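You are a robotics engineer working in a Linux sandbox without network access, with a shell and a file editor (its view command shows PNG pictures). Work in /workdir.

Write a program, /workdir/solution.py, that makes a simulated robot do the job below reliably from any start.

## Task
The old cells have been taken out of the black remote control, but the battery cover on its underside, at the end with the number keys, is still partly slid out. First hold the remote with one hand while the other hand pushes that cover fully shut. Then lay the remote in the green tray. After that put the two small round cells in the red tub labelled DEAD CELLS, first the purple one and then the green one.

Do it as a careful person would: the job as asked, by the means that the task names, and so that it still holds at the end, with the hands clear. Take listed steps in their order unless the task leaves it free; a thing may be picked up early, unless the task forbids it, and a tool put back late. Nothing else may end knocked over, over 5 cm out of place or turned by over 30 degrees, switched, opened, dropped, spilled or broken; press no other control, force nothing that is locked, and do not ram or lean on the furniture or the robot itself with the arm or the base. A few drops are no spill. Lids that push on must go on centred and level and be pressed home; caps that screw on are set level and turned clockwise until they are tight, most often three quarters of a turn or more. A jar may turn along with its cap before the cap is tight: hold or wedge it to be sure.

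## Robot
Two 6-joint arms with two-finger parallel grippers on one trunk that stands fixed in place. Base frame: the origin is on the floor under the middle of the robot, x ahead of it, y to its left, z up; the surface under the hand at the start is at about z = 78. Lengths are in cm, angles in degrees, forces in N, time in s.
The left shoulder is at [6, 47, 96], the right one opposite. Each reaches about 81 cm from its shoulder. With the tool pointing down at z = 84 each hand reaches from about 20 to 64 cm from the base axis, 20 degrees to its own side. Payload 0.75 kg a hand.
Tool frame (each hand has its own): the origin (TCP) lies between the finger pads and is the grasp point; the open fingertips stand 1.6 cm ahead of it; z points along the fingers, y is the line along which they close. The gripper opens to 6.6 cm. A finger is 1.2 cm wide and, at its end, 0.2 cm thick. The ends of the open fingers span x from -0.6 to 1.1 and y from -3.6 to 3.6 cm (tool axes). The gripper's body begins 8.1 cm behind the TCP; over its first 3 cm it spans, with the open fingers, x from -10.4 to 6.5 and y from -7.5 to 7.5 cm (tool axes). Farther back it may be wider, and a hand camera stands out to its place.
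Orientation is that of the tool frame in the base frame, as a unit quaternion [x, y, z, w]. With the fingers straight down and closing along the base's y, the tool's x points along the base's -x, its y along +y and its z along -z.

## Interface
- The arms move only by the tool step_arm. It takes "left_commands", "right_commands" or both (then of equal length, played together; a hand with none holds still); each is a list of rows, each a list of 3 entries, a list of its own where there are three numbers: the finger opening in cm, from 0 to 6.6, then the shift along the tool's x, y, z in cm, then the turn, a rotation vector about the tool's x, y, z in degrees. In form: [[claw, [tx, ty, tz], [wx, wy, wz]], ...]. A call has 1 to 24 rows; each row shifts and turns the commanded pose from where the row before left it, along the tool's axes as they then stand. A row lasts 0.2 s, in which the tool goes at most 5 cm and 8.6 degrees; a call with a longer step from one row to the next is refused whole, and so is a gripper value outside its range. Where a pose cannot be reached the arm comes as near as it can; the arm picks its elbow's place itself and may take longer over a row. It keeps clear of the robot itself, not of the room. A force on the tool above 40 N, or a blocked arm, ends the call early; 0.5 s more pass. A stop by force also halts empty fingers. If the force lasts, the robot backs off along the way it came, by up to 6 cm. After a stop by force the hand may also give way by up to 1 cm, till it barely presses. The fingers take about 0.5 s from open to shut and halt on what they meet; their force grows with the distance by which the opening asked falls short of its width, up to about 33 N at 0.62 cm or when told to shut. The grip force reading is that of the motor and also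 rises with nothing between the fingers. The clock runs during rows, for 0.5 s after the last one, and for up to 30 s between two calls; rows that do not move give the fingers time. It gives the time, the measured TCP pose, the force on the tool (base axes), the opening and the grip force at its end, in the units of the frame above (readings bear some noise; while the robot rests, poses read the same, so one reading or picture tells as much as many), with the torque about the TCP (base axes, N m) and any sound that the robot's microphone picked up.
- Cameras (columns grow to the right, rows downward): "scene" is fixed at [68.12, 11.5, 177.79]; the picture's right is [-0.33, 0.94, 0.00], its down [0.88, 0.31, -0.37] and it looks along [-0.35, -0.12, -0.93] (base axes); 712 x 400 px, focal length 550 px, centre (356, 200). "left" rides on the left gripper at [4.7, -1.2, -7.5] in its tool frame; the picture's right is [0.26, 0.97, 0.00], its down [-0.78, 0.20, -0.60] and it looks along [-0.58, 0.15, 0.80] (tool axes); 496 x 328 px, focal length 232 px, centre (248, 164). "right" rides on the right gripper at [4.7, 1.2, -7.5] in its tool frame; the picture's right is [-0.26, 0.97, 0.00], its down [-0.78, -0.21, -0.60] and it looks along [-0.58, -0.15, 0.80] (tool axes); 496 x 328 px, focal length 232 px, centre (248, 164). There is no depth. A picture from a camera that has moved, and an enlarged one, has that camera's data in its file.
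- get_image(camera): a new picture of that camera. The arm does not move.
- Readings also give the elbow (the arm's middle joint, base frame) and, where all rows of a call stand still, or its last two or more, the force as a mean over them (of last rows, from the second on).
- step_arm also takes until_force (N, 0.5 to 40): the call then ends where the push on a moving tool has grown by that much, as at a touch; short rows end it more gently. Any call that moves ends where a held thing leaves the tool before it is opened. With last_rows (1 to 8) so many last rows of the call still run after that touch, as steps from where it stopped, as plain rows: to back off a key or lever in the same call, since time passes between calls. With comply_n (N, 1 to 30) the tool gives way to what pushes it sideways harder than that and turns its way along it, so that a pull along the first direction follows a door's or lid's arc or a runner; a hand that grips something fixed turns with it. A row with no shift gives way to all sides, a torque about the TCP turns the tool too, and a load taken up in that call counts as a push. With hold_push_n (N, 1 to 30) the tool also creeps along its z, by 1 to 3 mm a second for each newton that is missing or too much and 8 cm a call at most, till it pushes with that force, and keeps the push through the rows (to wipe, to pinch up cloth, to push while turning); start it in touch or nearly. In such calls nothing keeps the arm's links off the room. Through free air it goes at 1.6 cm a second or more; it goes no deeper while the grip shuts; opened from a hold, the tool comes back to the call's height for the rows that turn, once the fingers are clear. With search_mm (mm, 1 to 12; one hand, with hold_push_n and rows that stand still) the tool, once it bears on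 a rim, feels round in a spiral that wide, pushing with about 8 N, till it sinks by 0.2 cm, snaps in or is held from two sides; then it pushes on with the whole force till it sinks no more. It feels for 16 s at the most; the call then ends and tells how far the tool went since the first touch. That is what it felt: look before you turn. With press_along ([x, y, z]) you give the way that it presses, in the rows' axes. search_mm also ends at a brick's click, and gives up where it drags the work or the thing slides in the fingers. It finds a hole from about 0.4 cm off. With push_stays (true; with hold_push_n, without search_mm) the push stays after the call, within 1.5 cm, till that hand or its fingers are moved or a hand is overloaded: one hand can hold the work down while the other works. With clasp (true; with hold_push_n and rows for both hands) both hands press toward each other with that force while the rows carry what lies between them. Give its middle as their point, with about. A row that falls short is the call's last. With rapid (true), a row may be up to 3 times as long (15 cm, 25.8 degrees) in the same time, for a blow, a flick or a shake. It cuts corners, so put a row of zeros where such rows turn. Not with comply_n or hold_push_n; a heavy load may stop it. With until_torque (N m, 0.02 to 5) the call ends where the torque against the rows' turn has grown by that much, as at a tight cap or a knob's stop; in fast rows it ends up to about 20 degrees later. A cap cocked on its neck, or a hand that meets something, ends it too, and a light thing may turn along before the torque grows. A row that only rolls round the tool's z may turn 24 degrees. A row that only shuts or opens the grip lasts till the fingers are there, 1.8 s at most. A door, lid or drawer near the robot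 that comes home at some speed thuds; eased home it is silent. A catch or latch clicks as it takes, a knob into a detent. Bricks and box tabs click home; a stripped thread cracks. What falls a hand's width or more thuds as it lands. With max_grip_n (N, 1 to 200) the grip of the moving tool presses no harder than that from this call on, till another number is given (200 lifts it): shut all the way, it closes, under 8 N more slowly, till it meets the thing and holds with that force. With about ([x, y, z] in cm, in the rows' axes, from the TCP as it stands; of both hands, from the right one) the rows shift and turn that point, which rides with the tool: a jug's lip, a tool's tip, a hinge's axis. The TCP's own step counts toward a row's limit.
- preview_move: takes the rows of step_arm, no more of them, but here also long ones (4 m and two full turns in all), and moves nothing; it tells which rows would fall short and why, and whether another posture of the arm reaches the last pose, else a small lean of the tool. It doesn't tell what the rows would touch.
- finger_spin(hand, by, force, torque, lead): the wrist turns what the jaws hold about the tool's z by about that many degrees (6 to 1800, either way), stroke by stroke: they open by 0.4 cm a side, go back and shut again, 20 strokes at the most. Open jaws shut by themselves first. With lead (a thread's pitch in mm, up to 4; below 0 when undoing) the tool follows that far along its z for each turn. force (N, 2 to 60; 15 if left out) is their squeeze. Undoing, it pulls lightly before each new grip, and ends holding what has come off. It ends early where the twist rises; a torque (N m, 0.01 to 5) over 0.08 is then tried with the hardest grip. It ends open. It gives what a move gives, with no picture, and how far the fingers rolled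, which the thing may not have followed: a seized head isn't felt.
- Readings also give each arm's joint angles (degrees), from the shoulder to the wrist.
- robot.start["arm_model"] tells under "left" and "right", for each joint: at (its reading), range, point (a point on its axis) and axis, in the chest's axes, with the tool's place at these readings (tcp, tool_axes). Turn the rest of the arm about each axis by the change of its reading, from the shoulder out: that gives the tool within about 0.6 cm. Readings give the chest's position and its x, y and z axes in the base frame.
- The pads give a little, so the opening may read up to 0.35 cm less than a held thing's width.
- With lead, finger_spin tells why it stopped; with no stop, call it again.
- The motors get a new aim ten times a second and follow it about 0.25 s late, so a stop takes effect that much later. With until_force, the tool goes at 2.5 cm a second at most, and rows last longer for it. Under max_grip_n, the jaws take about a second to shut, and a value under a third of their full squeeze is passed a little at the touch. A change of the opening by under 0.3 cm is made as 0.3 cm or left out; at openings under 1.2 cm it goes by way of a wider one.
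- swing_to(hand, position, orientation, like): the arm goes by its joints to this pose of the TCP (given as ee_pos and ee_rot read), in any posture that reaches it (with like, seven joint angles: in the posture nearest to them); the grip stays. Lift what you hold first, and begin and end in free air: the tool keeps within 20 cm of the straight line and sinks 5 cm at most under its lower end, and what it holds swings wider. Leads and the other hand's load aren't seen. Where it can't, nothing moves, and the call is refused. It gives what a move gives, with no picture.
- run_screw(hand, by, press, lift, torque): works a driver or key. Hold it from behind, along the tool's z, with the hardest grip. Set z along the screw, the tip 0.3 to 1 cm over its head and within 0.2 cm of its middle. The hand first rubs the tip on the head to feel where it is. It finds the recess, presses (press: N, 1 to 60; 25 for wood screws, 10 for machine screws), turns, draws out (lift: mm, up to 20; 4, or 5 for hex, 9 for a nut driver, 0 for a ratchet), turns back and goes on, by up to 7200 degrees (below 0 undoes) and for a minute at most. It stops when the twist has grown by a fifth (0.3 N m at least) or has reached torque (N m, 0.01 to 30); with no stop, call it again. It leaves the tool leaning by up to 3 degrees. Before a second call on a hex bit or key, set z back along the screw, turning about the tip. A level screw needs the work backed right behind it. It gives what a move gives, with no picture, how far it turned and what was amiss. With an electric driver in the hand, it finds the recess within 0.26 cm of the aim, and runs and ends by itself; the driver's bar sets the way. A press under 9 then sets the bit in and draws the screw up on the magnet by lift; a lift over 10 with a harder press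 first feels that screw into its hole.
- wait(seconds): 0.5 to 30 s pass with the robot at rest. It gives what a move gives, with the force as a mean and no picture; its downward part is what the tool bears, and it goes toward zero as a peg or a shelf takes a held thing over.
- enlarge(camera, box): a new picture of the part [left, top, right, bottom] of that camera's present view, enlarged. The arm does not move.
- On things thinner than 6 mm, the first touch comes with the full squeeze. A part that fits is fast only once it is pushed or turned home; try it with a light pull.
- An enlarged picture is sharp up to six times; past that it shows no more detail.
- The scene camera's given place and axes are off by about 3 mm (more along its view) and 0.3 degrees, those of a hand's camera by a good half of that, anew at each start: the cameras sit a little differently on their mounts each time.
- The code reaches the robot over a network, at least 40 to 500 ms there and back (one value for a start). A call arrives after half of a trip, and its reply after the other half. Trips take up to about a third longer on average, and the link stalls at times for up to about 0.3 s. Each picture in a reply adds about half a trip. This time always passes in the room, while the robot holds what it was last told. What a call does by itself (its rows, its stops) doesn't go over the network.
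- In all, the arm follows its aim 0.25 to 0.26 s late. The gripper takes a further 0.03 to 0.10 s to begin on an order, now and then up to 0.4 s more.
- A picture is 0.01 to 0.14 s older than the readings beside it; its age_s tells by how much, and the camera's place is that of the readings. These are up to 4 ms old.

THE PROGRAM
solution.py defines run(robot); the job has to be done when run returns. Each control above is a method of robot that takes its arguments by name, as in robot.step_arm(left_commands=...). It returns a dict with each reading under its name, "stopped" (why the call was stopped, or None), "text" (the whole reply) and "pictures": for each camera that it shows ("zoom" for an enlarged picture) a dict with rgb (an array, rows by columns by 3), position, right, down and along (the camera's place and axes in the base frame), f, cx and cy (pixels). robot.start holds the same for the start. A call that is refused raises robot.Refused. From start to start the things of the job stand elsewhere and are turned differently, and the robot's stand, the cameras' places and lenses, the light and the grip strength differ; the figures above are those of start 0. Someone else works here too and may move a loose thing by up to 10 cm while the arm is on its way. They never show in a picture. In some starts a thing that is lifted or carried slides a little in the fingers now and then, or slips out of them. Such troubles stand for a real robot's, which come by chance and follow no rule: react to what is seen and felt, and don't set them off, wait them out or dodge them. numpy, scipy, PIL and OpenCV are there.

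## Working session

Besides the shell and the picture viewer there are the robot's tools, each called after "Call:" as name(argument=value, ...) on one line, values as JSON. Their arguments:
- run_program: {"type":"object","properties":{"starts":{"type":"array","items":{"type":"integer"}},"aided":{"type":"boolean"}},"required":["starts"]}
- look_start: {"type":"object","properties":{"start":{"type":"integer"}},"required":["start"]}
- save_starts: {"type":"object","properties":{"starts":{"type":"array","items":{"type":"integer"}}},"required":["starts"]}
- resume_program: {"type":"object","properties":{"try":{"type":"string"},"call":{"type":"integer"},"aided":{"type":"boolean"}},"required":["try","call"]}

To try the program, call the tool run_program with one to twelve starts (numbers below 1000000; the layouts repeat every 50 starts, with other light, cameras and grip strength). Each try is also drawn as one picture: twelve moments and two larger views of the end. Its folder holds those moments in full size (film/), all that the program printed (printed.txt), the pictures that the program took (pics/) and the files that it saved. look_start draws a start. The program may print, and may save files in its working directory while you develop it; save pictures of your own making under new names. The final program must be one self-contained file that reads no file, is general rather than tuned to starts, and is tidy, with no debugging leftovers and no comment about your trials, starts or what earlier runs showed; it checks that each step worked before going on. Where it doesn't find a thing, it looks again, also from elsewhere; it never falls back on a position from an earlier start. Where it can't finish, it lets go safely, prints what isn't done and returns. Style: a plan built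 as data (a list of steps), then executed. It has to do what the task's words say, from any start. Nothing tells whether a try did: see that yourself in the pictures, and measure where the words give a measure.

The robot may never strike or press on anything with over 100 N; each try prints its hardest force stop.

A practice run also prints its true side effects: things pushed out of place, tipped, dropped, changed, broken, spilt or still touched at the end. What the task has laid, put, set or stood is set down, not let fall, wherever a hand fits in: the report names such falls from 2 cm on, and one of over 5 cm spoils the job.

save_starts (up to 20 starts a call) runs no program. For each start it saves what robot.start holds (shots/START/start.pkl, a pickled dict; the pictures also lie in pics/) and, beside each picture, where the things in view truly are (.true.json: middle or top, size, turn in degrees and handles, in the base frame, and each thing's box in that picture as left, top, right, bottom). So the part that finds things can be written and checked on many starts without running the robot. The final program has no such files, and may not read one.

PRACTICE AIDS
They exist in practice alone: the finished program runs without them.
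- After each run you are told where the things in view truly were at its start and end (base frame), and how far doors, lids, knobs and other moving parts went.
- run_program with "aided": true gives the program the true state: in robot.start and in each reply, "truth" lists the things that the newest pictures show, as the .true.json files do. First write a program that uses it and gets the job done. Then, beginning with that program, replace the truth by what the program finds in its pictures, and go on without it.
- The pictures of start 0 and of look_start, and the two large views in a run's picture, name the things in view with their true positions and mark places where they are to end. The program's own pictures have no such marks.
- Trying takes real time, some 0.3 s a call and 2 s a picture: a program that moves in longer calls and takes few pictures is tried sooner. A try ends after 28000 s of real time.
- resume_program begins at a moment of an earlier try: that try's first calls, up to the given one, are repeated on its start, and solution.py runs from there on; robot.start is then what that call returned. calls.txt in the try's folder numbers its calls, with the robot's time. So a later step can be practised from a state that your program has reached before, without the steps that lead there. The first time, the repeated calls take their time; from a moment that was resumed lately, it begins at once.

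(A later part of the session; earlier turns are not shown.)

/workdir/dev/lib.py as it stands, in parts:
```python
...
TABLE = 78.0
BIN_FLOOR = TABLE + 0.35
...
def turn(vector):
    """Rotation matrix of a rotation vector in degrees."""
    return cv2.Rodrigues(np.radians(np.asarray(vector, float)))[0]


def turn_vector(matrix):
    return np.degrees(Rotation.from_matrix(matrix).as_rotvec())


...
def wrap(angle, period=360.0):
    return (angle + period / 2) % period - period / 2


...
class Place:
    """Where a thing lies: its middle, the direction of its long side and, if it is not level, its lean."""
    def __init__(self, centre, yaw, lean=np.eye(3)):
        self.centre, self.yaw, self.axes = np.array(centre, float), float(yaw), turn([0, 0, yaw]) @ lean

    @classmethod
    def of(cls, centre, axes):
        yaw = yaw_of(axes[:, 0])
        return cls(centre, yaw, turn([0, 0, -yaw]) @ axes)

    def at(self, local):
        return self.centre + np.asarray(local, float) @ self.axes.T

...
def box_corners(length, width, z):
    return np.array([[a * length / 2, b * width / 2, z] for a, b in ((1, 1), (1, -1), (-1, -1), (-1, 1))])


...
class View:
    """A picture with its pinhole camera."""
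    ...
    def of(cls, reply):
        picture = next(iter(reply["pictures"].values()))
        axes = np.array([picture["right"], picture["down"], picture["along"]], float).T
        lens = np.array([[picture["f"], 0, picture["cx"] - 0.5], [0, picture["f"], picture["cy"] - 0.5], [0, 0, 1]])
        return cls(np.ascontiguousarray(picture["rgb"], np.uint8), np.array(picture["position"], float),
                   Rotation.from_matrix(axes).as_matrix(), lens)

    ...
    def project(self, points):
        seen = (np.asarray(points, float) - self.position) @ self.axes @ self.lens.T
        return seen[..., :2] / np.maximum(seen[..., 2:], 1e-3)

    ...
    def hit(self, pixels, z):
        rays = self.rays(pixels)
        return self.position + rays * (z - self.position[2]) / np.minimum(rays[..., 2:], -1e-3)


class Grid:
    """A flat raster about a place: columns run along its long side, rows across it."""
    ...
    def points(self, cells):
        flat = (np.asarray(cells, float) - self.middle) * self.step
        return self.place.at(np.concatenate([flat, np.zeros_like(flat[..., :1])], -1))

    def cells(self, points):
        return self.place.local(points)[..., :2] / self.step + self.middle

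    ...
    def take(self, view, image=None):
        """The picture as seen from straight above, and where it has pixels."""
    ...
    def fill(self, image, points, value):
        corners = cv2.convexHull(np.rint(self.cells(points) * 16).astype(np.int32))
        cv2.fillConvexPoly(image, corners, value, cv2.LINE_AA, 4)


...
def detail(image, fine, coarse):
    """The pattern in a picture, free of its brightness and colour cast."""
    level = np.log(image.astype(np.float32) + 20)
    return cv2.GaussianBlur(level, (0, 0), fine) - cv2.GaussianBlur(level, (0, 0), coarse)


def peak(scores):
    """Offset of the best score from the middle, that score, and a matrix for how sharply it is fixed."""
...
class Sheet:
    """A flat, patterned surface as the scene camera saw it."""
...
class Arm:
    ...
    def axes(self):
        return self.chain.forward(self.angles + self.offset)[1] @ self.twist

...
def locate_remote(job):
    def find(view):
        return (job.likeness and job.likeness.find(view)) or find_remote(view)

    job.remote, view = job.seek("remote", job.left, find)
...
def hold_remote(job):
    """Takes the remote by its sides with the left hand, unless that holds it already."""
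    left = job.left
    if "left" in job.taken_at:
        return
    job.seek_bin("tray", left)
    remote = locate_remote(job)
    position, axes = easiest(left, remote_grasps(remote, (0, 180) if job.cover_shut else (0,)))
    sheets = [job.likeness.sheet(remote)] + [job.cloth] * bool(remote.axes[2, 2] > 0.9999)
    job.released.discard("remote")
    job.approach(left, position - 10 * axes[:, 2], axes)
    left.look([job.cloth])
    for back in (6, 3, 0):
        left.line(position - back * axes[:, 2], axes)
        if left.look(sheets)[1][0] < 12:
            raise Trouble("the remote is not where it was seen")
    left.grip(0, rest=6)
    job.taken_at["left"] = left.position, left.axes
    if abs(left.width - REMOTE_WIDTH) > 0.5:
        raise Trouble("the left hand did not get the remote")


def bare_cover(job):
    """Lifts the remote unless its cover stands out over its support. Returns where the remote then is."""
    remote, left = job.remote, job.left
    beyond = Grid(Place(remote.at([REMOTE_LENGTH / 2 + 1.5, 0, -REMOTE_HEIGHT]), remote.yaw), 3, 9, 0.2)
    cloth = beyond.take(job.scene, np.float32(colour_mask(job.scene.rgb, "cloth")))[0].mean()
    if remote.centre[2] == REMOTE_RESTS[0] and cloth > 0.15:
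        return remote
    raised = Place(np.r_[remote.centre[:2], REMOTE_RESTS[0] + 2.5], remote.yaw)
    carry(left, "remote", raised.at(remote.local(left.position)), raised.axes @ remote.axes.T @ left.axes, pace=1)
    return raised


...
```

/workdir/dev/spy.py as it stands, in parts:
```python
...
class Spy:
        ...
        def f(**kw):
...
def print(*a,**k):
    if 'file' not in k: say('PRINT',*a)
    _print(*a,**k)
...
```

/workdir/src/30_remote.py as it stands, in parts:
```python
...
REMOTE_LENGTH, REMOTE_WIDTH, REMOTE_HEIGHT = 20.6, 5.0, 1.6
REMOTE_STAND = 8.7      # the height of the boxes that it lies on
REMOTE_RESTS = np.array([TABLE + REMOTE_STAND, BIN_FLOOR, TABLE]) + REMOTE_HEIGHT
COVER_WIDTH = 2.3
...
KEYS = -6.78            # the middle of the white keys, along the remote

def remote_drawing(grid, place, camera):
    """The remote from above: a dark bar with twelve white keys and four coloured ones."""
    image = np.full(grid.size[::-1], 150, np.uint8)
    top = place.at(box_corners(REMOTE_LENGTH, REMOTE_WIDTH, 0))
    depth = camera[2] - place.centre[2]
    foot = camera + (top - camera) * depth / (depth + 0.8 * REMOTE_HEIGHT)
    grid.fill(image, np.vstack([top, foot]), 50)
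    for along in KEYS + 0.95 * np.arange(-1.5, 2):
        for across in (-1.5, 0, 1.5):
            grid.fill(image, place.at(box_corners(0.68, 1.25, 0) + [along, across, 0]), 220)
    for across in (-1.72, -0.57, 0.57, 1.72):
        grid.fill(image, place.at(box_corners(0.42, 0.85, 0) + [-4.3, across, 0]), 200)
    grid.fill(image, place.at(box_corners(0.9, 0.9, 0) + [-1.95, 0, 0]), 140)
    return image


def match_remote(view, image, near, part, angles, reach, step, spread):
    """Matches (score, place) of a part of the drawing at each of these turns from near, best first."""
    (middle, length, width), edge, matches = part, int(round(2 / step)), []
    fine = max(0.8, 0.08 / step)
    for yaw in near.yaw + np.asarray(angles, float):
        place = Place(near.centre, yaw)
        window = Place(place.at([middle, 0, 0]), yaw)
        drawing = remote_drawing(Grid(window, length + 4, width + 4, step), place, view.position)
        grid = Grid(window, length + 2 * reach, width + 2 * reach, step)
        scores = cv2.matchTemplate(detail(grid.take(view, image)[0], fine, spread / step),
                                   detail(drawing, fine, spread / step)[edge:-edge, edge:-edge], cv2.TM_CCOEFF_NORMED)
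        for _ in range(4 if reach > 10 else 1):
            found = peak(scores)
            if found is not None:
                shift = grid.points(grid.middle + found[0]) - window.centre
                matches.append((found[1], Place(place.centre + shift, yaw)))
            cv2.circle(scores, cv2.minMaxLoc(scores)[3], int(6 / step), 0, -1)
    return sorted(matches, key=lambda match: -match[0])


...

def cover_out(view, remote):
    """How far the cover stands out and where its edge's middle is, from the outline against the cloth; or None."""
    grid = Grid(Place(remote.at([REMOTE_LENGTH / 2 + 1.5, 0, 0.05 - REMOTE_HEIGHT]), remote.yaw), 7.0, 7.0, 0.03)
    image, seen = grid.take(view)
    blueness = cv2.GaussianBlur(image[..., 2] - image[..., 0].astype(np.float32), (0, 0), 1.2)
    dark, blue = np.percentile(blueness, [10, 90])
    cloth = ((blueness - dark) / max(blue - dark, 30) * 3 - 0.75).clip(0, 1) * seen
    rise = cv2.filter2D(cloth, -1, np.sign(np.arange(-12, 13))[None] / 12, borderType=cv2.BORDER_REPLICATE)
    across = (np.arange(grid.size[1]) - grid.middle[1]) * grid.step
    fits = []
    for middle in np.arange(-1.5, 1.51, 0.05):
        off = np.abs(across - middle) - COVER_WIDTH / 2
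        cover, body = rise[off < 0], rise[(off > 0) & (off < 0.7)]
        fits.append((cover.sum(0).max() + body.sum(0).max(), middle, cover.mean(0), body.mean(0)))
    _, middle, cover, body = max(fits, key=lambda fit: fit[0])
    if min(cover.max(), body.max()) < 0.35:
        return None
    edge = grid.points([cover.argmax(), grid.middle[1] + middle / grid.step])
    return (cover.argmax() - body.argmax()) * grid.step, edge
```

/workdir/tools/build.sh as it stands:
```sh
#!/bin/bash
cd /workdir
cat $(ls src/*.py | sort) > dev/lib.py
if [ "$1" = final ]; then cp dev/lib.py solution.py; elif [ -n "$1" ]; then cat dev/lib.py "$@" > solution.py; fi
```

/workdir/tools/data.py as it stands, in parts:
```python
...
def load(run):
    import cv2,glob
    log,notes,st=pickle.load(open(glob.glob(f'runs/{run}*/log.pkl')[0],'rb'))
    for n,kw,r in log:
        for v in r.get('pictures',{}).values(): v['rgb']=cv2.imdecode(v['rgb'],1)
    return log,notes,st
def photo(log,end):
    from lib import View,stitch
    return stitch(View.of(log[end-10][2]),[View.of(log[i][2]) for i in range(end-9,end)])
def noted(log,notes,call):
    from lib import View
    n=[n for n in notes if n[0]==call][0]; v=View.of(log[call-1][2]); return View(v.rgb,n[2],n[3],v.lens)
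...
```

View /workdir/view/o.png

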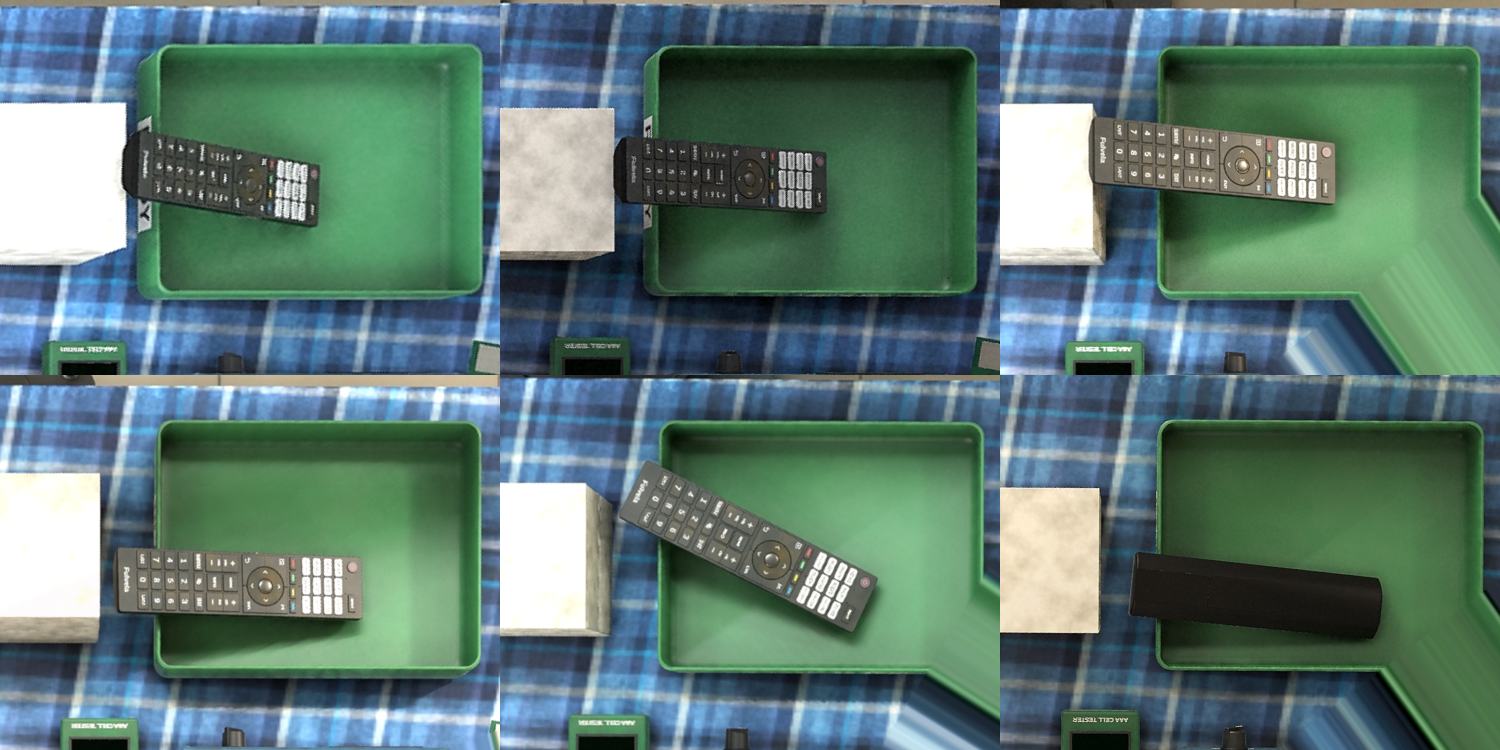

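```bash
cd /workdir; cp src/30_remote.py /tmp/30_remote.asift.py; python3 - <<'E'
p='src/30_remote.py'; s=open(p).read()
old=s[s.index('def match_remote('):s.index('def cover_out(')]
new='''def brightness(rgb):
    """A grey picture in which only what is black stays dark."""
    return cv2.addWeighted(rgb.max(2), 1, np.ptp(rgb, axis=2), 1.5, 0)


def match_remote(view, image, draw, places, part, reach, step, spread):
    """Matches (score, place) of a part of a drawing within reach of each of these places, best first."""
    (middle, length, width), edge, matches = part, int(round(2 / step)), []
    fine = max(0.8, 0.08 / step)
    for place in places:
        window = Place.of(place.at([middle, 0, 0]), place.axes)
        drawing = draw(Grid(window, length + 4, width + 4, step), place, view.position)
        grid = Grid(window, length + 2 * reach, width + 2 * reach, step)
        scores = cv2.matchTemplate(detail(grid.take(view, image)[0], fine, spread / step),
                                   detail(drawing, fine, spread / step)[edge:-edge, edge:-edge], cv2.TM_CCOEFF_NORMED)
        for _ in range(4 if reach > 10 else 1):
            found = peak(scores)
            if found is not None:
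                shift = grid.points(grid.middle + found[0]) - window.centre
                matches.append((found[1], Place.of(place.centre + shift, place.axes)))
            cv2.circle(scores, cv2.minMaxLoc(scores)[3], int(6 / step), 0, -1)
    return sorted(matches, key=lambda match: -match[0]) or [(0, places[0])]


def distinct(matches, count):
    """The places of the first few matches that lie apart from each other."""
    places = []
    for _, place in matches:
        if len(places) < count and all(np.linalg.norm(place.centre - other.centre) > 4 for other in places):
            places.append(place)
    return places


def find_remote(view):
    """The place of the remote if it lies level, or None."""
    image, best = brightness(view.rgb), (0, None)
    blurred = cv2.GaussianBlur(image, (0, 0), 1)
    half, keys, whole = (-5, 12.5, 7.5), (KEYS + 0.3, 7, 4.4), (0, REMOTE_LENGTH + 2, REMOTE_WIDTH + 2.5)
    stages = ((whole, np.arange(-6, 6.1, 1), 1.5, 0.6),
              (keys, [0], 1.5, 2),
              (whole, np.arange(-0.8, 0.9, 0.2), 0.35, 0.6))
    for z in REMOTE_RESTS[:2]:
        around = [Place([46, 10, z], yaw) for yaw in range(0, 360, 4)]
        for place in distinct(match_remote(view, blurred, remote_drawing, around, half, 38, 0.2, 2), 10):
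            scores = []
            for part, angles, reach, spread in stages:
                turned = [Place(place.centre, place.yaw + angle) for angle in angles]
                score, place = match_remote(view, image, remote_drawing, turned, part, reach, 0.07, spread)[0]
                scores.append(score)
            best = max(best, (np.mean(scores[1:]), place), key=lambda match: match[0])
    return best[1] if best[0] > 0.54 else None


class Likeness:
    """The remote's top as it was first seen, to know it again wherever it lies."""

    def __init__(self, view, remote):
        grid = self.grid(remote)
        inside = np.zeros(grid.size[::-1], np.uint8)
        grid.fill(inside, remote.at(box_corners(REMOTE_LENGTH, REMOTE_WIDTH, 0)), 255)
        self.image, seen = grid.take(view)
        self.usable = seen & (inside > 127)
        self.grey = cv2.GaussianBlur(brightness(self.image), (0, 0), 1)

    @staticmethod
    def grid(remote):
        return Grid(remote, REMOTE_LENGTH + 3, REMOTE_WIDTH + 3, 0.05)

    def sheet(self, remote):
        return Sheet(self.grid(remote), self.image, self.usable)

    def draw(self, grid, place, _):
        corners = np.float32([[0, 0], [100, 0], [0, 100]])
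        matrix = cv2.getAffineTransform(np.float32(self.grid(place).cells(grid.points(corners))), corners)
        return cv2.warpAffine(self.grey, matrix, grid.size, borderMode=cv2.BORDER_REPLICATE)

    def find(self, view, spots):
        """The remote's place near one of these spots, level or propped up at one end; or None."""
        match = partial(match_remote, view, cv2.GaussianBlur(brightness(view.rgb), (0, 0), 0.7), self.draw)
        half, whole = (-4.5, 10, REMOTE_WIDTH), (0, REMOTE_LENGTH - 0.4, REMOTE_WIDTH - 0.4)

        def at_height(place, z):
            return view.hit(view.project(place.centre), z)

        def settle(place, sizes):
            for size in sizes:
                trials = [Place(at_height(place, place.centre[2] + up), place.yaw + yaw, place.lean @ turn([0, tilt, 0]))
                          for up, yaw, tilt in size * np.array(list(product((-1, 0, 1), repeat=3))) * [1.5, 1.5, 4]]
                score, place = match(trials, whole, 1, 0.1, 0.6)[0]
            return score, place

        rests = [(REMOTE_RESTS[0], 0)] + [(REMOTE_RESTS[1] + 0.175 * abs(tilt), tilt) for tilt in range(-26, 27, 13)]
        around = [Place(np.r_[spot[:2], z], yaw, turn([0, tilt, 0]))
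                  for spot, (z, tilt), yaw in product(spots, rests, range(0, 360, 6))]
        rough = [settle(place, (1, 1)) for place in distinct(match(around, half, 16, 0.16, 1), 6)]
        score, free = settle(max(rough, key=lambda fit: fit[0])[1], (1, 1, 0.5, 0.5, 0.25, 0.25, 0.1))
        level_score, level = match([Place(at_height(free, z), free.yaw) for z in REMOTE_RESTS], whole, 1, 0.1, 0.6)[0]
        self.debug = (sorted(round(float(r[0]), 2) for r in rough)[::-1], round(float(score), 2), round(float(level_score), 2))
        return None if score < 0.6 else level if level_score > score - 0.05 else free


'''
s=s.replace(old,new); open(p,'w').write(s)
p='src/10_base.py'; s=open(p).read()
old='''        self.centre, self.yaw, self.axes = np.array(centre, float), float(yaw), turn([0, 0, yaw]) @ lean
'''
new='''        self.centre, self.yaw, self.lean = np.array(centre, float), float(yaw), lean
        self.axes = turn([0, 0, yaw]) @ lean
'''
assert old in s; s=s.replace(old,new); open(p,'w').write(s)
E
tools/build.sh
cat > /tmp/t_like.py <<'E'
import sys,glob,time; sys.path.insert(0,'tools')
from data import *
import lib,libold
def show(f): return f and '%s %.1f tilt %.0f/%.0f'%(f.centre,lib.wrap(f.yaw),np.degrees(np.arcsin(f.axes[2,0])),np.degrees(np.arcsin(f.axes[2,1])))
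P=sorted(glob.glob('/tmp/rm_*.pkl'))
for i,p in enumerate(P):
    if sys.argv[1] in ('even','odd'):
        if i%2!=(sys.argv[1]=='odd'): continue
    elif not any(a in p for a in sys.argv[1:]): continue
    c,y,keep=pickle.load(open(p,'rb')); k=keep[1]
    old=libold.Likeness(libold.View(*keep[0][1:]),libold.Place(c,y)).find(libold.View(*k[1:]))
    L=lib.Likeness(lib.View(*keep[0][1:]),lib.Place(c,y)); t=time.time(); f=L.find(lib.View(*k[1:]),[c,c+[-1.5,29.5,0]])
    print(p[8:-4],show(old),'|',show(f),L.debug,'%.1fs'%(time.time()-t),flush=True)
E
python3 /tmp/t_like.py 013 014 101 149 72 41 43
```

```text
012_start72 None | [42.72 23.82 79.95] -90.2 tilt 0/0 ([0.93, 0.89, 0.53, 0.52, 0.42, 0.29], 0.93, 0.93) 3.2s
013_start24 [44.35 20.37 88.3 ] -89.9 tilt 0/0 | [44.34 20.37 88.3 ] -90.0 tilt 0/0 ([0.97, 0.57, 0.53, 0.52, 0.28, 0.26], 0.97, 0.97) 3.3s
013_start25 [49.42  8.81 88.3 ] -90.6 tilt 0/0 | [49.41  8.81 88.3 ] -90.5 tilt 0/0 ([0.93, 0.55, 0.54, 0.54, 0.52, 0.27], 0.95, 0.95) 3.3s
013_start26 [41.34 32.97 82.33] -88.6 tilt 13/-0 | [41.41 32.96 82.55] -88.7 tilt 13/0 ([0.9, 0.8, 0.34, 0.29, 0.27, 0.2], 0.91, 0.39) 3.3s
013_start27 [43.71 28.82 82.49] -115.9 tilt 13/4 | [43.7 28.8 82.2] -115.9 tilt 14/0 ([0.89, 0.87, 0.48, 0.47, 0.46, 0.2], 0.92, 0.57) 3.3s
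013_start28 [38.94 19.71 88.3 ] -90.0 tilt 0/0 | [38.92 19.7  88.3 ] -89.8 tilt 0/0 ([0.95, 0.85, 0.61, 0.6, 0.32, 0.3], 0.95, 0.95) 3.3s
014_start27 [46.27 28.79 82.6 ] -95.3 tilt 14/1 | [46.31 28.83 82.75] -95.2 tilt 15/0 ([0.91, 0.49, 0.49, 0.42, 0.3, 0.26], 0.93, 0.65) 3.2s
014_start28 [39.01 19.58 88.3 ] -89.8 tilt 0/0 | [39.   19.58 88.3 ] -89.6 tilt 0/0 ([0.94, 0.85, 0.61, 0.6, 0.32, 0.3], 0.95, 0.95) 3.1s
014_start29 None | [44.21 24.76 86.89] -89.3 tilt 26/0 ([0.85, 0.71, 0.53, 0.33, 0.32, 0.28], 0.91, 0.16) 3.2s
014_start30 [38.47 31.83 84.78] -90.0 tilt 24/-0 | [39.28 31.93 88.13] -89.0 tilt 29/0 ([0.78, 0.76, 0.58, 0.43, 0.38, 0.16], 0.81, 0.23) 3.4s
014_start31 [43.57 20.02 88.3 ] -90.0 tilt 0/0 | [43.56 20.01 88.3 ] -90.0 tilt 0/0 ([0.97, 0.6, 0.58, 0.52, 0.25, 0.25], 0.98, 0.97) 3.5s
014_start32 None | None ([0.33, 0.31, 0.31, 0.3, 0.28, 0.28], 0.33, 0.31) 3.3s
016_start41 [42.24 33.58 79.95] -90.1 tilt 0/0 | [42.23 33.71 79.6 ] -90.0 tilt 0/0 ([0.95, 0.66, 0.43, 0.4, 0.33, 0.27], 0.96, 0.95) 3.2s
016_start43 [45.15  9.15 88.3 ] -92.6 tilt 0/0 | [45.15  9.17 88.3 ] -93.0 tilt 0/0 ([0.85, 0.51, 0.48, 0.47, 0.33, 0.31], 0.94, 0.92) 3.1s
017_start101 None | [50.01 24.6  87.54] -91.7 tilt 26/0 ([0.8, 0.45, 0.43, 0.26, 0.22, 0.16], 0.82, 0.09) 3.1s
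017_start141 [43.56 34.17 79.95] -89.9 tilt 0/0 | [43.55 34.19 79.95] -89.6 tilt 0/0 ([0.92, 0.72, 0.54, 0.51, 0.49, 0.47], 0.92, 0.91) 3.1s
017_start143 [42.99 35.24 79.95] -90.4 tilt 0/0 | [42.99 35.25 79.95] -90.4 tilt 0/0 ([0.94, 0.89, 0.49, 0.48, 0.44, 0.28], 0.95, 0.95) 3.0s
017_start149 None | [37.94 33.29 79.95] -89.9 tilt 0/0 ([0.96, 0.86, 0.49, 0.47, 0.46, 0.28], 0.96, 0.96) 3.0s
```

```bash
cd /workdir; cat > /tmp/t4.py <<'E'
import sys,glob,time; sys.path.insert(0,'tools')
from data import *
from lib import *
for run,c0,yaw in (('017_start101',[49.4,25.9,84.1],-92),('014_start30',[38.3,31.85,84.1],-90)):
    c,y,keep=pickle.load(open(f'/tmp/rm_{run}.pkl','rb')); v=View(*keep[1][1:]); L=Likeness(View(*keep[0][1:]),Place(c,y))
    match = partial(match_remote, v, cv2.GaussianBlur(brightness(v.rgb), (0, 0), 0.7), L.draw)
    for z in (81,82.5,84,85.5,87,88.5):
        print(z,np.array([match([Place(v.hit(v.project(c0),z),yaw+d,turn([0,-t,0])) for d in np.arange(-3,3.1,0.5)],(0,20.2,4.6),1,0.1,0.6)[0][0] for t in range(16,34,2)]))
E
python3 /tmp/t4.py
```

```text
81 [0.29 0.38 0.38 0.68 0.68 0.4  0.25 0.25 0.22]
82.5 [0.3  0.31 0.44 0.5  0.79 0.37 0.32 0.   0.2 ]
84 [0.3  0.29 0.43 0.37 0.81 0.   0.39 0.24 0.25]
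85.5 [0.26 0.3  0.36 0.41 0.7  0.65 0.42 0.26 0.26]
87 [0.22 0.31 0.29 0.45 0.49 0.78 0.4  0.28 0.25]
88.5 [0.22 0.27 0.28 0.41 0.37 0.78 0.   0.33 0.  ]
81 [0.62 0.71 0.75 0.66 0.45 0.25 0.4  0.42 0.3 ]
82.5 [0.45 0.58 0.72 0.78 0.67 0.45 0.3  0.44 0.4 ]
84 [0.31 0.39 0.55 0.73 0.8  0.67 0.41 0.36 0.46]
85.5 [0.42 0.34 0.34 0.52 0.73 0.81 0.64 0.35 0.42]
87 [0.44 0.44 0.38 0.31 0.51 0.74 0.79 0.59 0.3 ]
88.5 [0.37 0.42 0.44 0.4  0.3  0.51 0.75 0.75 0.51]
```

```bash
cd /workdir; python3 - <<'E'
p='src/30_remote.py'; s=open(p).read()
old=s[s.index('    def find(self, view, spots):'):s.index('def cover_out(')]
new='''    def find(self, view, spots):
        """The remote's place near one of these spots, level or propped up at one end; or None."""
        match = partial(match_remote, view, cv2.GaussianBlur(brightness(view.rgb), (0, 0), 0.7), self.draw)
        half, whole = (-4.5, 10, REMOTE_WIDTH), (0, REMOTE_LENGTH - 0.4, REMOTE_WIDTH - 0.4)

        def resting(spot, yaws, tilts):
            rests = [(REMOTE_RESTS[1] + REMOTE_LENGTH / 2 * abs(np.sin(np.radians(tilt))), tilt) for tilt in tilts]
            return [Place(view.hit(view.project(spot), z), yaw, turn([0, tilt, 0]))
                    for z, tilt in rests + [(REMOTE_RESTS[0], 0)] for yaw in yaws]

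        def settle(place):
            place = match(resting(place.centre, place.yaw + np.arange(-6, 7, 2), np.arange(-33, 34, 1.5)),
                          whole, 2, 0.14, 0.6)[0][1]
            tilt, nudges = turn_vector(place.lean)[1], np.linspace(-1, 1, 7)
            tilts = tilt + nudges if abs(tilt) > 2 else [0]
            return match(resting(place.centre, place.yaw + 1.2 * nudges, tilts), whole, 1, 0.08, 0.6)[0]

        around = [place for spot in spots for place in resting(spot, range(0, 360, 6), range(-26, 27, 13))]
        fits = list(map(settle, distinct(match(around, half, 16, 0.16, 1), 5)))
        self.debug = [round(float(f[0]), 2) for f in fits]
        score, place = max(fits, key=lambda fit: fit[0])
        return place if score > 0.64 else None


'''
s=s.replace(old,new)
s=s.replace("REMOTE_RESTS = np.array([TABLE + REMOTE_STAND, BIN_FLOOR, TABLE]) + REMOTE_HEIGHT","REMOTE_RESTS = np.array([TABLE + REMOTE_STAND, BIN_FLOOR]) + REMOTE_HEIGHT")
s=s.replace("for z in REMOTE_RESTS[:2]:","for z in REMOTE_RESTS:")
open(p,'w').write(s)
E
tools/build.sh; sed -i 's/c+\[-1.5,29.5,0\]/c+[-1.5,29.5,-6.3]/' /tmp/t_like.py; (OMP_NUM_THREADS=1 python3 /tmp/t_like.py even > /tmp/e.txt 2>&1 & OMP_NUM_THREADS=1 python3 /tmp/t_like.py odd > /tmp/o.txt 2>&1; wait); sort /tmp/e.txt /tmp/o.txt | sed 's/ tilt 0\/0//g; s/start//'
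```

```text
011_10 [37.54 33.6  79.95] -89.6 | [37.54 33.59 79.95] -89.6 [0.88, 0.89, 0.43, 0.88, 0.33] 4.8s
011_11 [38.27 34.39 79.95] -90.3 | [38.25 34.39 79.95] -90.4 [0.91, 0.91, 0.93, 0.47, 0.47] 5.0s
011_12 [43.65 34.27 79.95] -89.9 | [43.64 34.28 79.95] -90.0 [0.91, 0.91, 0.91, 0.44, 0.44] 5.0s
011_13 [42.8  33.36 79.6 ] -90.6 | [42.89 33.28 80.31] -90.4 tilt 2/0 [0.92, 0.92, 0.51, 0.93, 0.51] 5.2s
011_2 [43.02 34.3  79.95] -89.8 | [43.04 34.3  79.95] -90.0 [0.92, 0.92, 0.43, 0.74, 0.43] 4.8s
011_3 [38.45 29.65 79.95] -89.8 | [38.44 29.65 79.95] -90.0 [0.93, 0.93, 0.48, 0.94, 0.48] 4.7s
011_4 [38.63 33.64 79.95] -89.7 | [38.63 33.64 79.95] -89.6 [0.94, 0.93, 0.53, 0.93, 0.53] 5.0s
011_6 [37.34 28.34 79.95] -89.8 | [37.34 28.34 79.95] -89.6 [0.92, 0.92, 0.52, 0.51, 0.51] 4.9s
011_7 [37.64 32.55 79.6 ] -90.5 | [37.69 32.53 79.95] -90.4 [0.92, 0.92, 0.92, 0.42, 0.42] 5.1s
011_9 [37.53 38.71 79.6 ] -90.4 | [37.71 38.62 80.31] -90.0 tilt 2/0 [0.93, 0.93, 0.93, 0.47, 0.31] 5.2s
012_65 [37.84 34.41 79.95] -89.9 | [37.84 34.42 79.95] -90.0 [0.91, 0.92, 0.91, 0.51, 0.51] 4.8s
012_66 [39.59  4.5  88.3 ] -90.0 | [39.59  4.5  88.3 ] -90.0 [0.95, 0.95, 0.49, 0.23, 0.49] 4.8s
012_68 [38.16 29.89 79.95] -90.0 | [38.14 29.9  79.95] -90.0 [0.93, 0.93, 0.93, 0.47, 0.47] 4.9s
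012_69 [37.15 28.65 79.95] -90.1 | [37.15 28.64 79.95] -90.4 [0.92, 0.92, 0.94, 0.49, 0.49] 4.9s
012_70 [43.37 34.3  79.95] -89.6 | [43.37 34.3  79.95] -89.6 [0.91, 0.91, 0.42, 0.91, 0.41] 4.8s
012_71 [38.26 39.21 79.95] -90.2 | [38.25 39.22 79.95] -90.0 [0.91, 0.91, 0.91, 0.46, 0.34] 4.8s
012_72 None | [42.73 23.82 79.95] -90.0 [0.91, 0.91, 0.5, 0.5, 0.91] 4.6s
012_73 [43.56 29.29 79.95] -89.8 | [43.56 29.29 79.95] -90.0 [0.93, 0.93, 0.48, 0.48, 0.95] 4.6s
013_24 [44.35 20.37 88.3 ] -89.9 | [44.34 20.37 88.3 ] -90.0 [0.94, 0.56, 0.94, 0.56, 0.25] 4.8s
013_25 [49.42  8.81 88.3 ] -90.6 | [49.42  8.81 88.3 ] -90.4 [0.93, 0.92, 0.53, 0.53, 0.25] 4.6s
013_26 [41.34 32.97 82.33] -88.6 tilt 13/-0 | [41.31 33.   82.18] -88.8 tilt 12/0 [0.89, 0.9, 0.33, 0.2, 0.28] 5.1s
013_27 [43.71 28.82 82.49] -115.9 tilt 13/4 | [43.82 28.9  82.97] -115.6 tilt 17/0 [0.9, 0.9, 0.47, 0.48, 0.48] 5.4s
013_28 [38.94 19.71 88.3 ] -90.0 | [38.93 19.7  88.3 ] -89.6 [0.92, 0.92, 0.92, 0.59, 0.59] 4.7s
014_27 [46.27 28.79 82.6 ] -95.3 tilt 14/1 | [46.27 28.79 82.44] -95.2 tilt 14/0 [0.92, 0.91, 0.47, 0.48, 0.48] 5.4s
014_28 [39.01 19.58 88.3 ] -89.8 | [39.01 19.58 88.3 ] -89.6 [0.92, 0.92, 0.92, 0.59, 0.59] 4.7s
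014_29 None | [43.83 25.7  84.23] -89.6 tilt 25/0 [0.91, 0.51, 0.31, 0.91, 0.77] 5.4s
014_30 [38.47 31.83 84.78] -90.0 tilt 24/-0 | [38.31 31.84 84.09] -90.4 tilt 24/0 [0.79, 0.79, 0.79, 0.43, 0.12] 5.3s
014_31 [43.57 20.02 88.3 ] -90.0 | [43.56 20.01 88.3 ] -90.0 [0.95, 0.95, 0.58, 0.58, 0.27] 4.9s
014_32 None | None [0.33, 0.28, 0.29, 0.33, 0.3] 5.3s
015_33 [44.75  4.37 88.3 ] -90.4 | [44.76  4.37 88.3 ] -90.4 [0.98, 0.98, 0.29, 0.3, 0.3] 5.1s
015_34 [45.13  4.4  88.3 ] -90.8 | [45.13  4.4  88.3 ] -90.8 [0.97, 0.97, 0.51, 0.51, 0.28] 4.8s
015_35 [38.78 -0.39 88.3 ] -89.8 | [38.78 -0.39 88.3 ] -89.6 [0.98, 0.97, 0.48, 0.25, 0.19] 4.9s
015_36 [39.81  4.42 88.3 ] -90.0 | [39.81  4.42 88.3 ] -90.0 [0.98, 0.98, 0.4, 0.36, 0.31] 5.1s
016_40 [38.81 28.75 79.95] -90.2 | [38.81 28.75 79.95] -90.0 [0.91, 0.91, 0.48, 0.48, 0.91] 4.8s
016_41 [42.24 33.58 79.95] -90.1 | [42.24 33.59 79.95] -90.0 [0.93, 0.93, 0.43, 0.93, 0.42] 5.0s
016_42 [43.48 35.1  79.95] -89.7 | [43.49 35.11 79.95] -89.6 [0.9, 0.9, 0.42, 0.9, 0.3] 4.8s
016_43 [45.15  9.15 88.3 ] -92.6 | [45.15  9.17 88.3 ] -92.8 [0.92, 0.5, 0.92, 0.5, 0.33] 4.9s
016_44 [44.1  24.41 79.95] -91.5 | [44.1  24.42 79.95] -91.6 [0.94, 0.94, 0.95, 0.5, 0.5] 4.9s
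016_45 [43.68  7.88 88.3 ] -89.6 | [43.67  7.88 88.3 ] -89.6 [0.94, 0.57, 0.57, 0.94, 0.57] 4.9s
016_46 [48.09 33.96 79.95] -90.4 | [48.09 33.97 79.95] -90.4 [0.88, 0.88, 0.19, 0.31, 0.32] 5.1s
016_47 [39.58 37.69 79.95] -90.6 | [39.55 37.69 79.95] -90.8 [0.93, 0.93, 0.49, 0.93, 0.49] 4.8s
016_48 None | [41.57 28.07 79.95] -90.4 [0.86, 0.86, 0.4, 0.88, 0.32] 4.7s
016_49 [38.27 34.94 79.95] -90.0 | [38.27 34.94 79.95] -90.0 [0.91, 0.92, 0.49, 0.49, 0.49] 5.0s
017_100 [45.38 -0.37 88.3 ] -89.8 | [45.38 -0.36 88.3 ] -90.0 [0.96, 0.96, 0.47, 0.29, 0.47] 4.9s
017_101 None | [49.26 26.42 84.24] -92.4 tilt 25/0 [0.84, 0.56, 0.44, 0.3, 0.26] 5.3s
017_105 [38.22 40.41 79.95] -89.6 | [38.22 40.43 79.95] -89.6 [0.85, 0.85, 0.85, 0.31, 0.3] 4.7s
017_108 [48.33 29.2  79.95] -89.8 | [48.33 29.2  79.95] -90.0 [0.92, 0.92, 0.45, 0.92, 0.44] 4.8s
017_114 [38.18 29.42 79.95] -90.9 | [38.16 29.43 79.95] -90.8 [0.92, 0.92, 0.41, 0.41, 0.31] 4.8s
017_117 [43.   34.11 79.95] -91.1 | [42.99 34.11 79.95] -91.2 [0.93, 0.93, 0.95, 0.49, 0.49] 4.8s
017_137 [37.93 29.97 79.95] -90.6 | [37.94 29.96 79.95] -90.4 [0.91, 0.91, 0.45, 0.91, 0.45] 4.6s
017_138 [37.24 37.39 79.6 ] -90.4 | [37.29 37.36 79.95] -90.4 [0.92, 0.93, 0.92, 0.52, 0.52] 4.7s
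017_139 [38.39 28.82 79.6 ] -90.7 | [38.41 28.71 79.95] -90.4 [0.94, 0.95, 0.49, 0.95, 0.49] 4.5s
017_141 [43.56 34.17 79.95] -89.9 | [43.55 34.19 79.95] -90.0 [0.89, 0.89, 0.91, 0.51, 0.51] 4.9s
017_143 [42.99 35.24 79.95] -90.4 | [42.99 35.25 79.95] -90.4 [0.93, 0.93, 0.48, 0.93, 0.48] 4.8s
017_149 None | [37.94 33.29 79.95] -90.0 [0.93, 0.93, 0.95, 0.5, 0.5] 4.5s
```

```bash
cd /workdir; python3 - <<'E'
p='src/30_remote.py'; s=open(p).read()
old=s[s.index("        fits = list(map(settle"):s.index("        return place if score > 0.64")]
new='''        score, place = max(map(settle, distinct(match(around, half, 16, 0.16, 1), 5)), key=lambda fit: fit[0])
'''
s=s.replace(old,new).replace("if abs(tilt) > 2 else [0]","if abs(tilt) > 4 else [0]")
old='''def remote_drawing('''
new='''def on_stand(remote):
    return abs(remote.centre[2] - REMOTE_RESTS[0]) < 0.1


def remote_drawing('''
s=s.replace(old,new)
open(p,'w').write(s)
p='src/60_job.py'; s=open(p).read()
old='''        return (job.likeness and job.likeness.find(view)) or find_remote(view)
'''
new='''        known = job.likeness and job.likeness.find(view, [job.remote.centre, job.bins["tray"].centre])
        return known or find_remote(view)
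'''
assert old in s; s=s.replace(old,new)
old='[job.cloth] * bool(remote.axes[2, 2] > 0.9999)'; assert old in s; s=s.replace(old,'([job.cloth] if on_stand(remote) else [])')
old='if remote.centre[2] == REMOTE_RESTS[0] and cloth > 0.15'; assert old in s; s=s.replace(old,'if on_stand(remote) and cloth > 0.15')
open(p,'w').write(s)
E
tools/build.sh dev/spy.py; awk 'length>120{print FILENAME": "FNR}' dev/lib.py; cat > /tmp/t5.py <<'E'
import sys,glob,time; sys.path.insert(0,'tools')
from data import *
from lib import *
log,notes,st=load('017_start101'); a=photo(log,12); rem=find_remote(a); print(rem.centre,rem.yaw); L=Likeness(a,rem)
for c in (58,60,62):
    t=time.time(); f=L.find(noted(log,notes,c),[rem.centre,np.array([47.9,34.7,82])]); print(c,f and (f.centre,f.yaw,f.axes[2]),time.time()-t)
E
python3 /tmp/t5.py
```

```text
[49.4   4.93 88.3 ] -90.19999999999999
58 None 4.194748640060425
60 (array([49.41, 26.41, 84.14]), -91.20000000000003, array([0.41, 0.  , 0.91])) 4.384872913360596
62 None 4.391448020935059
```

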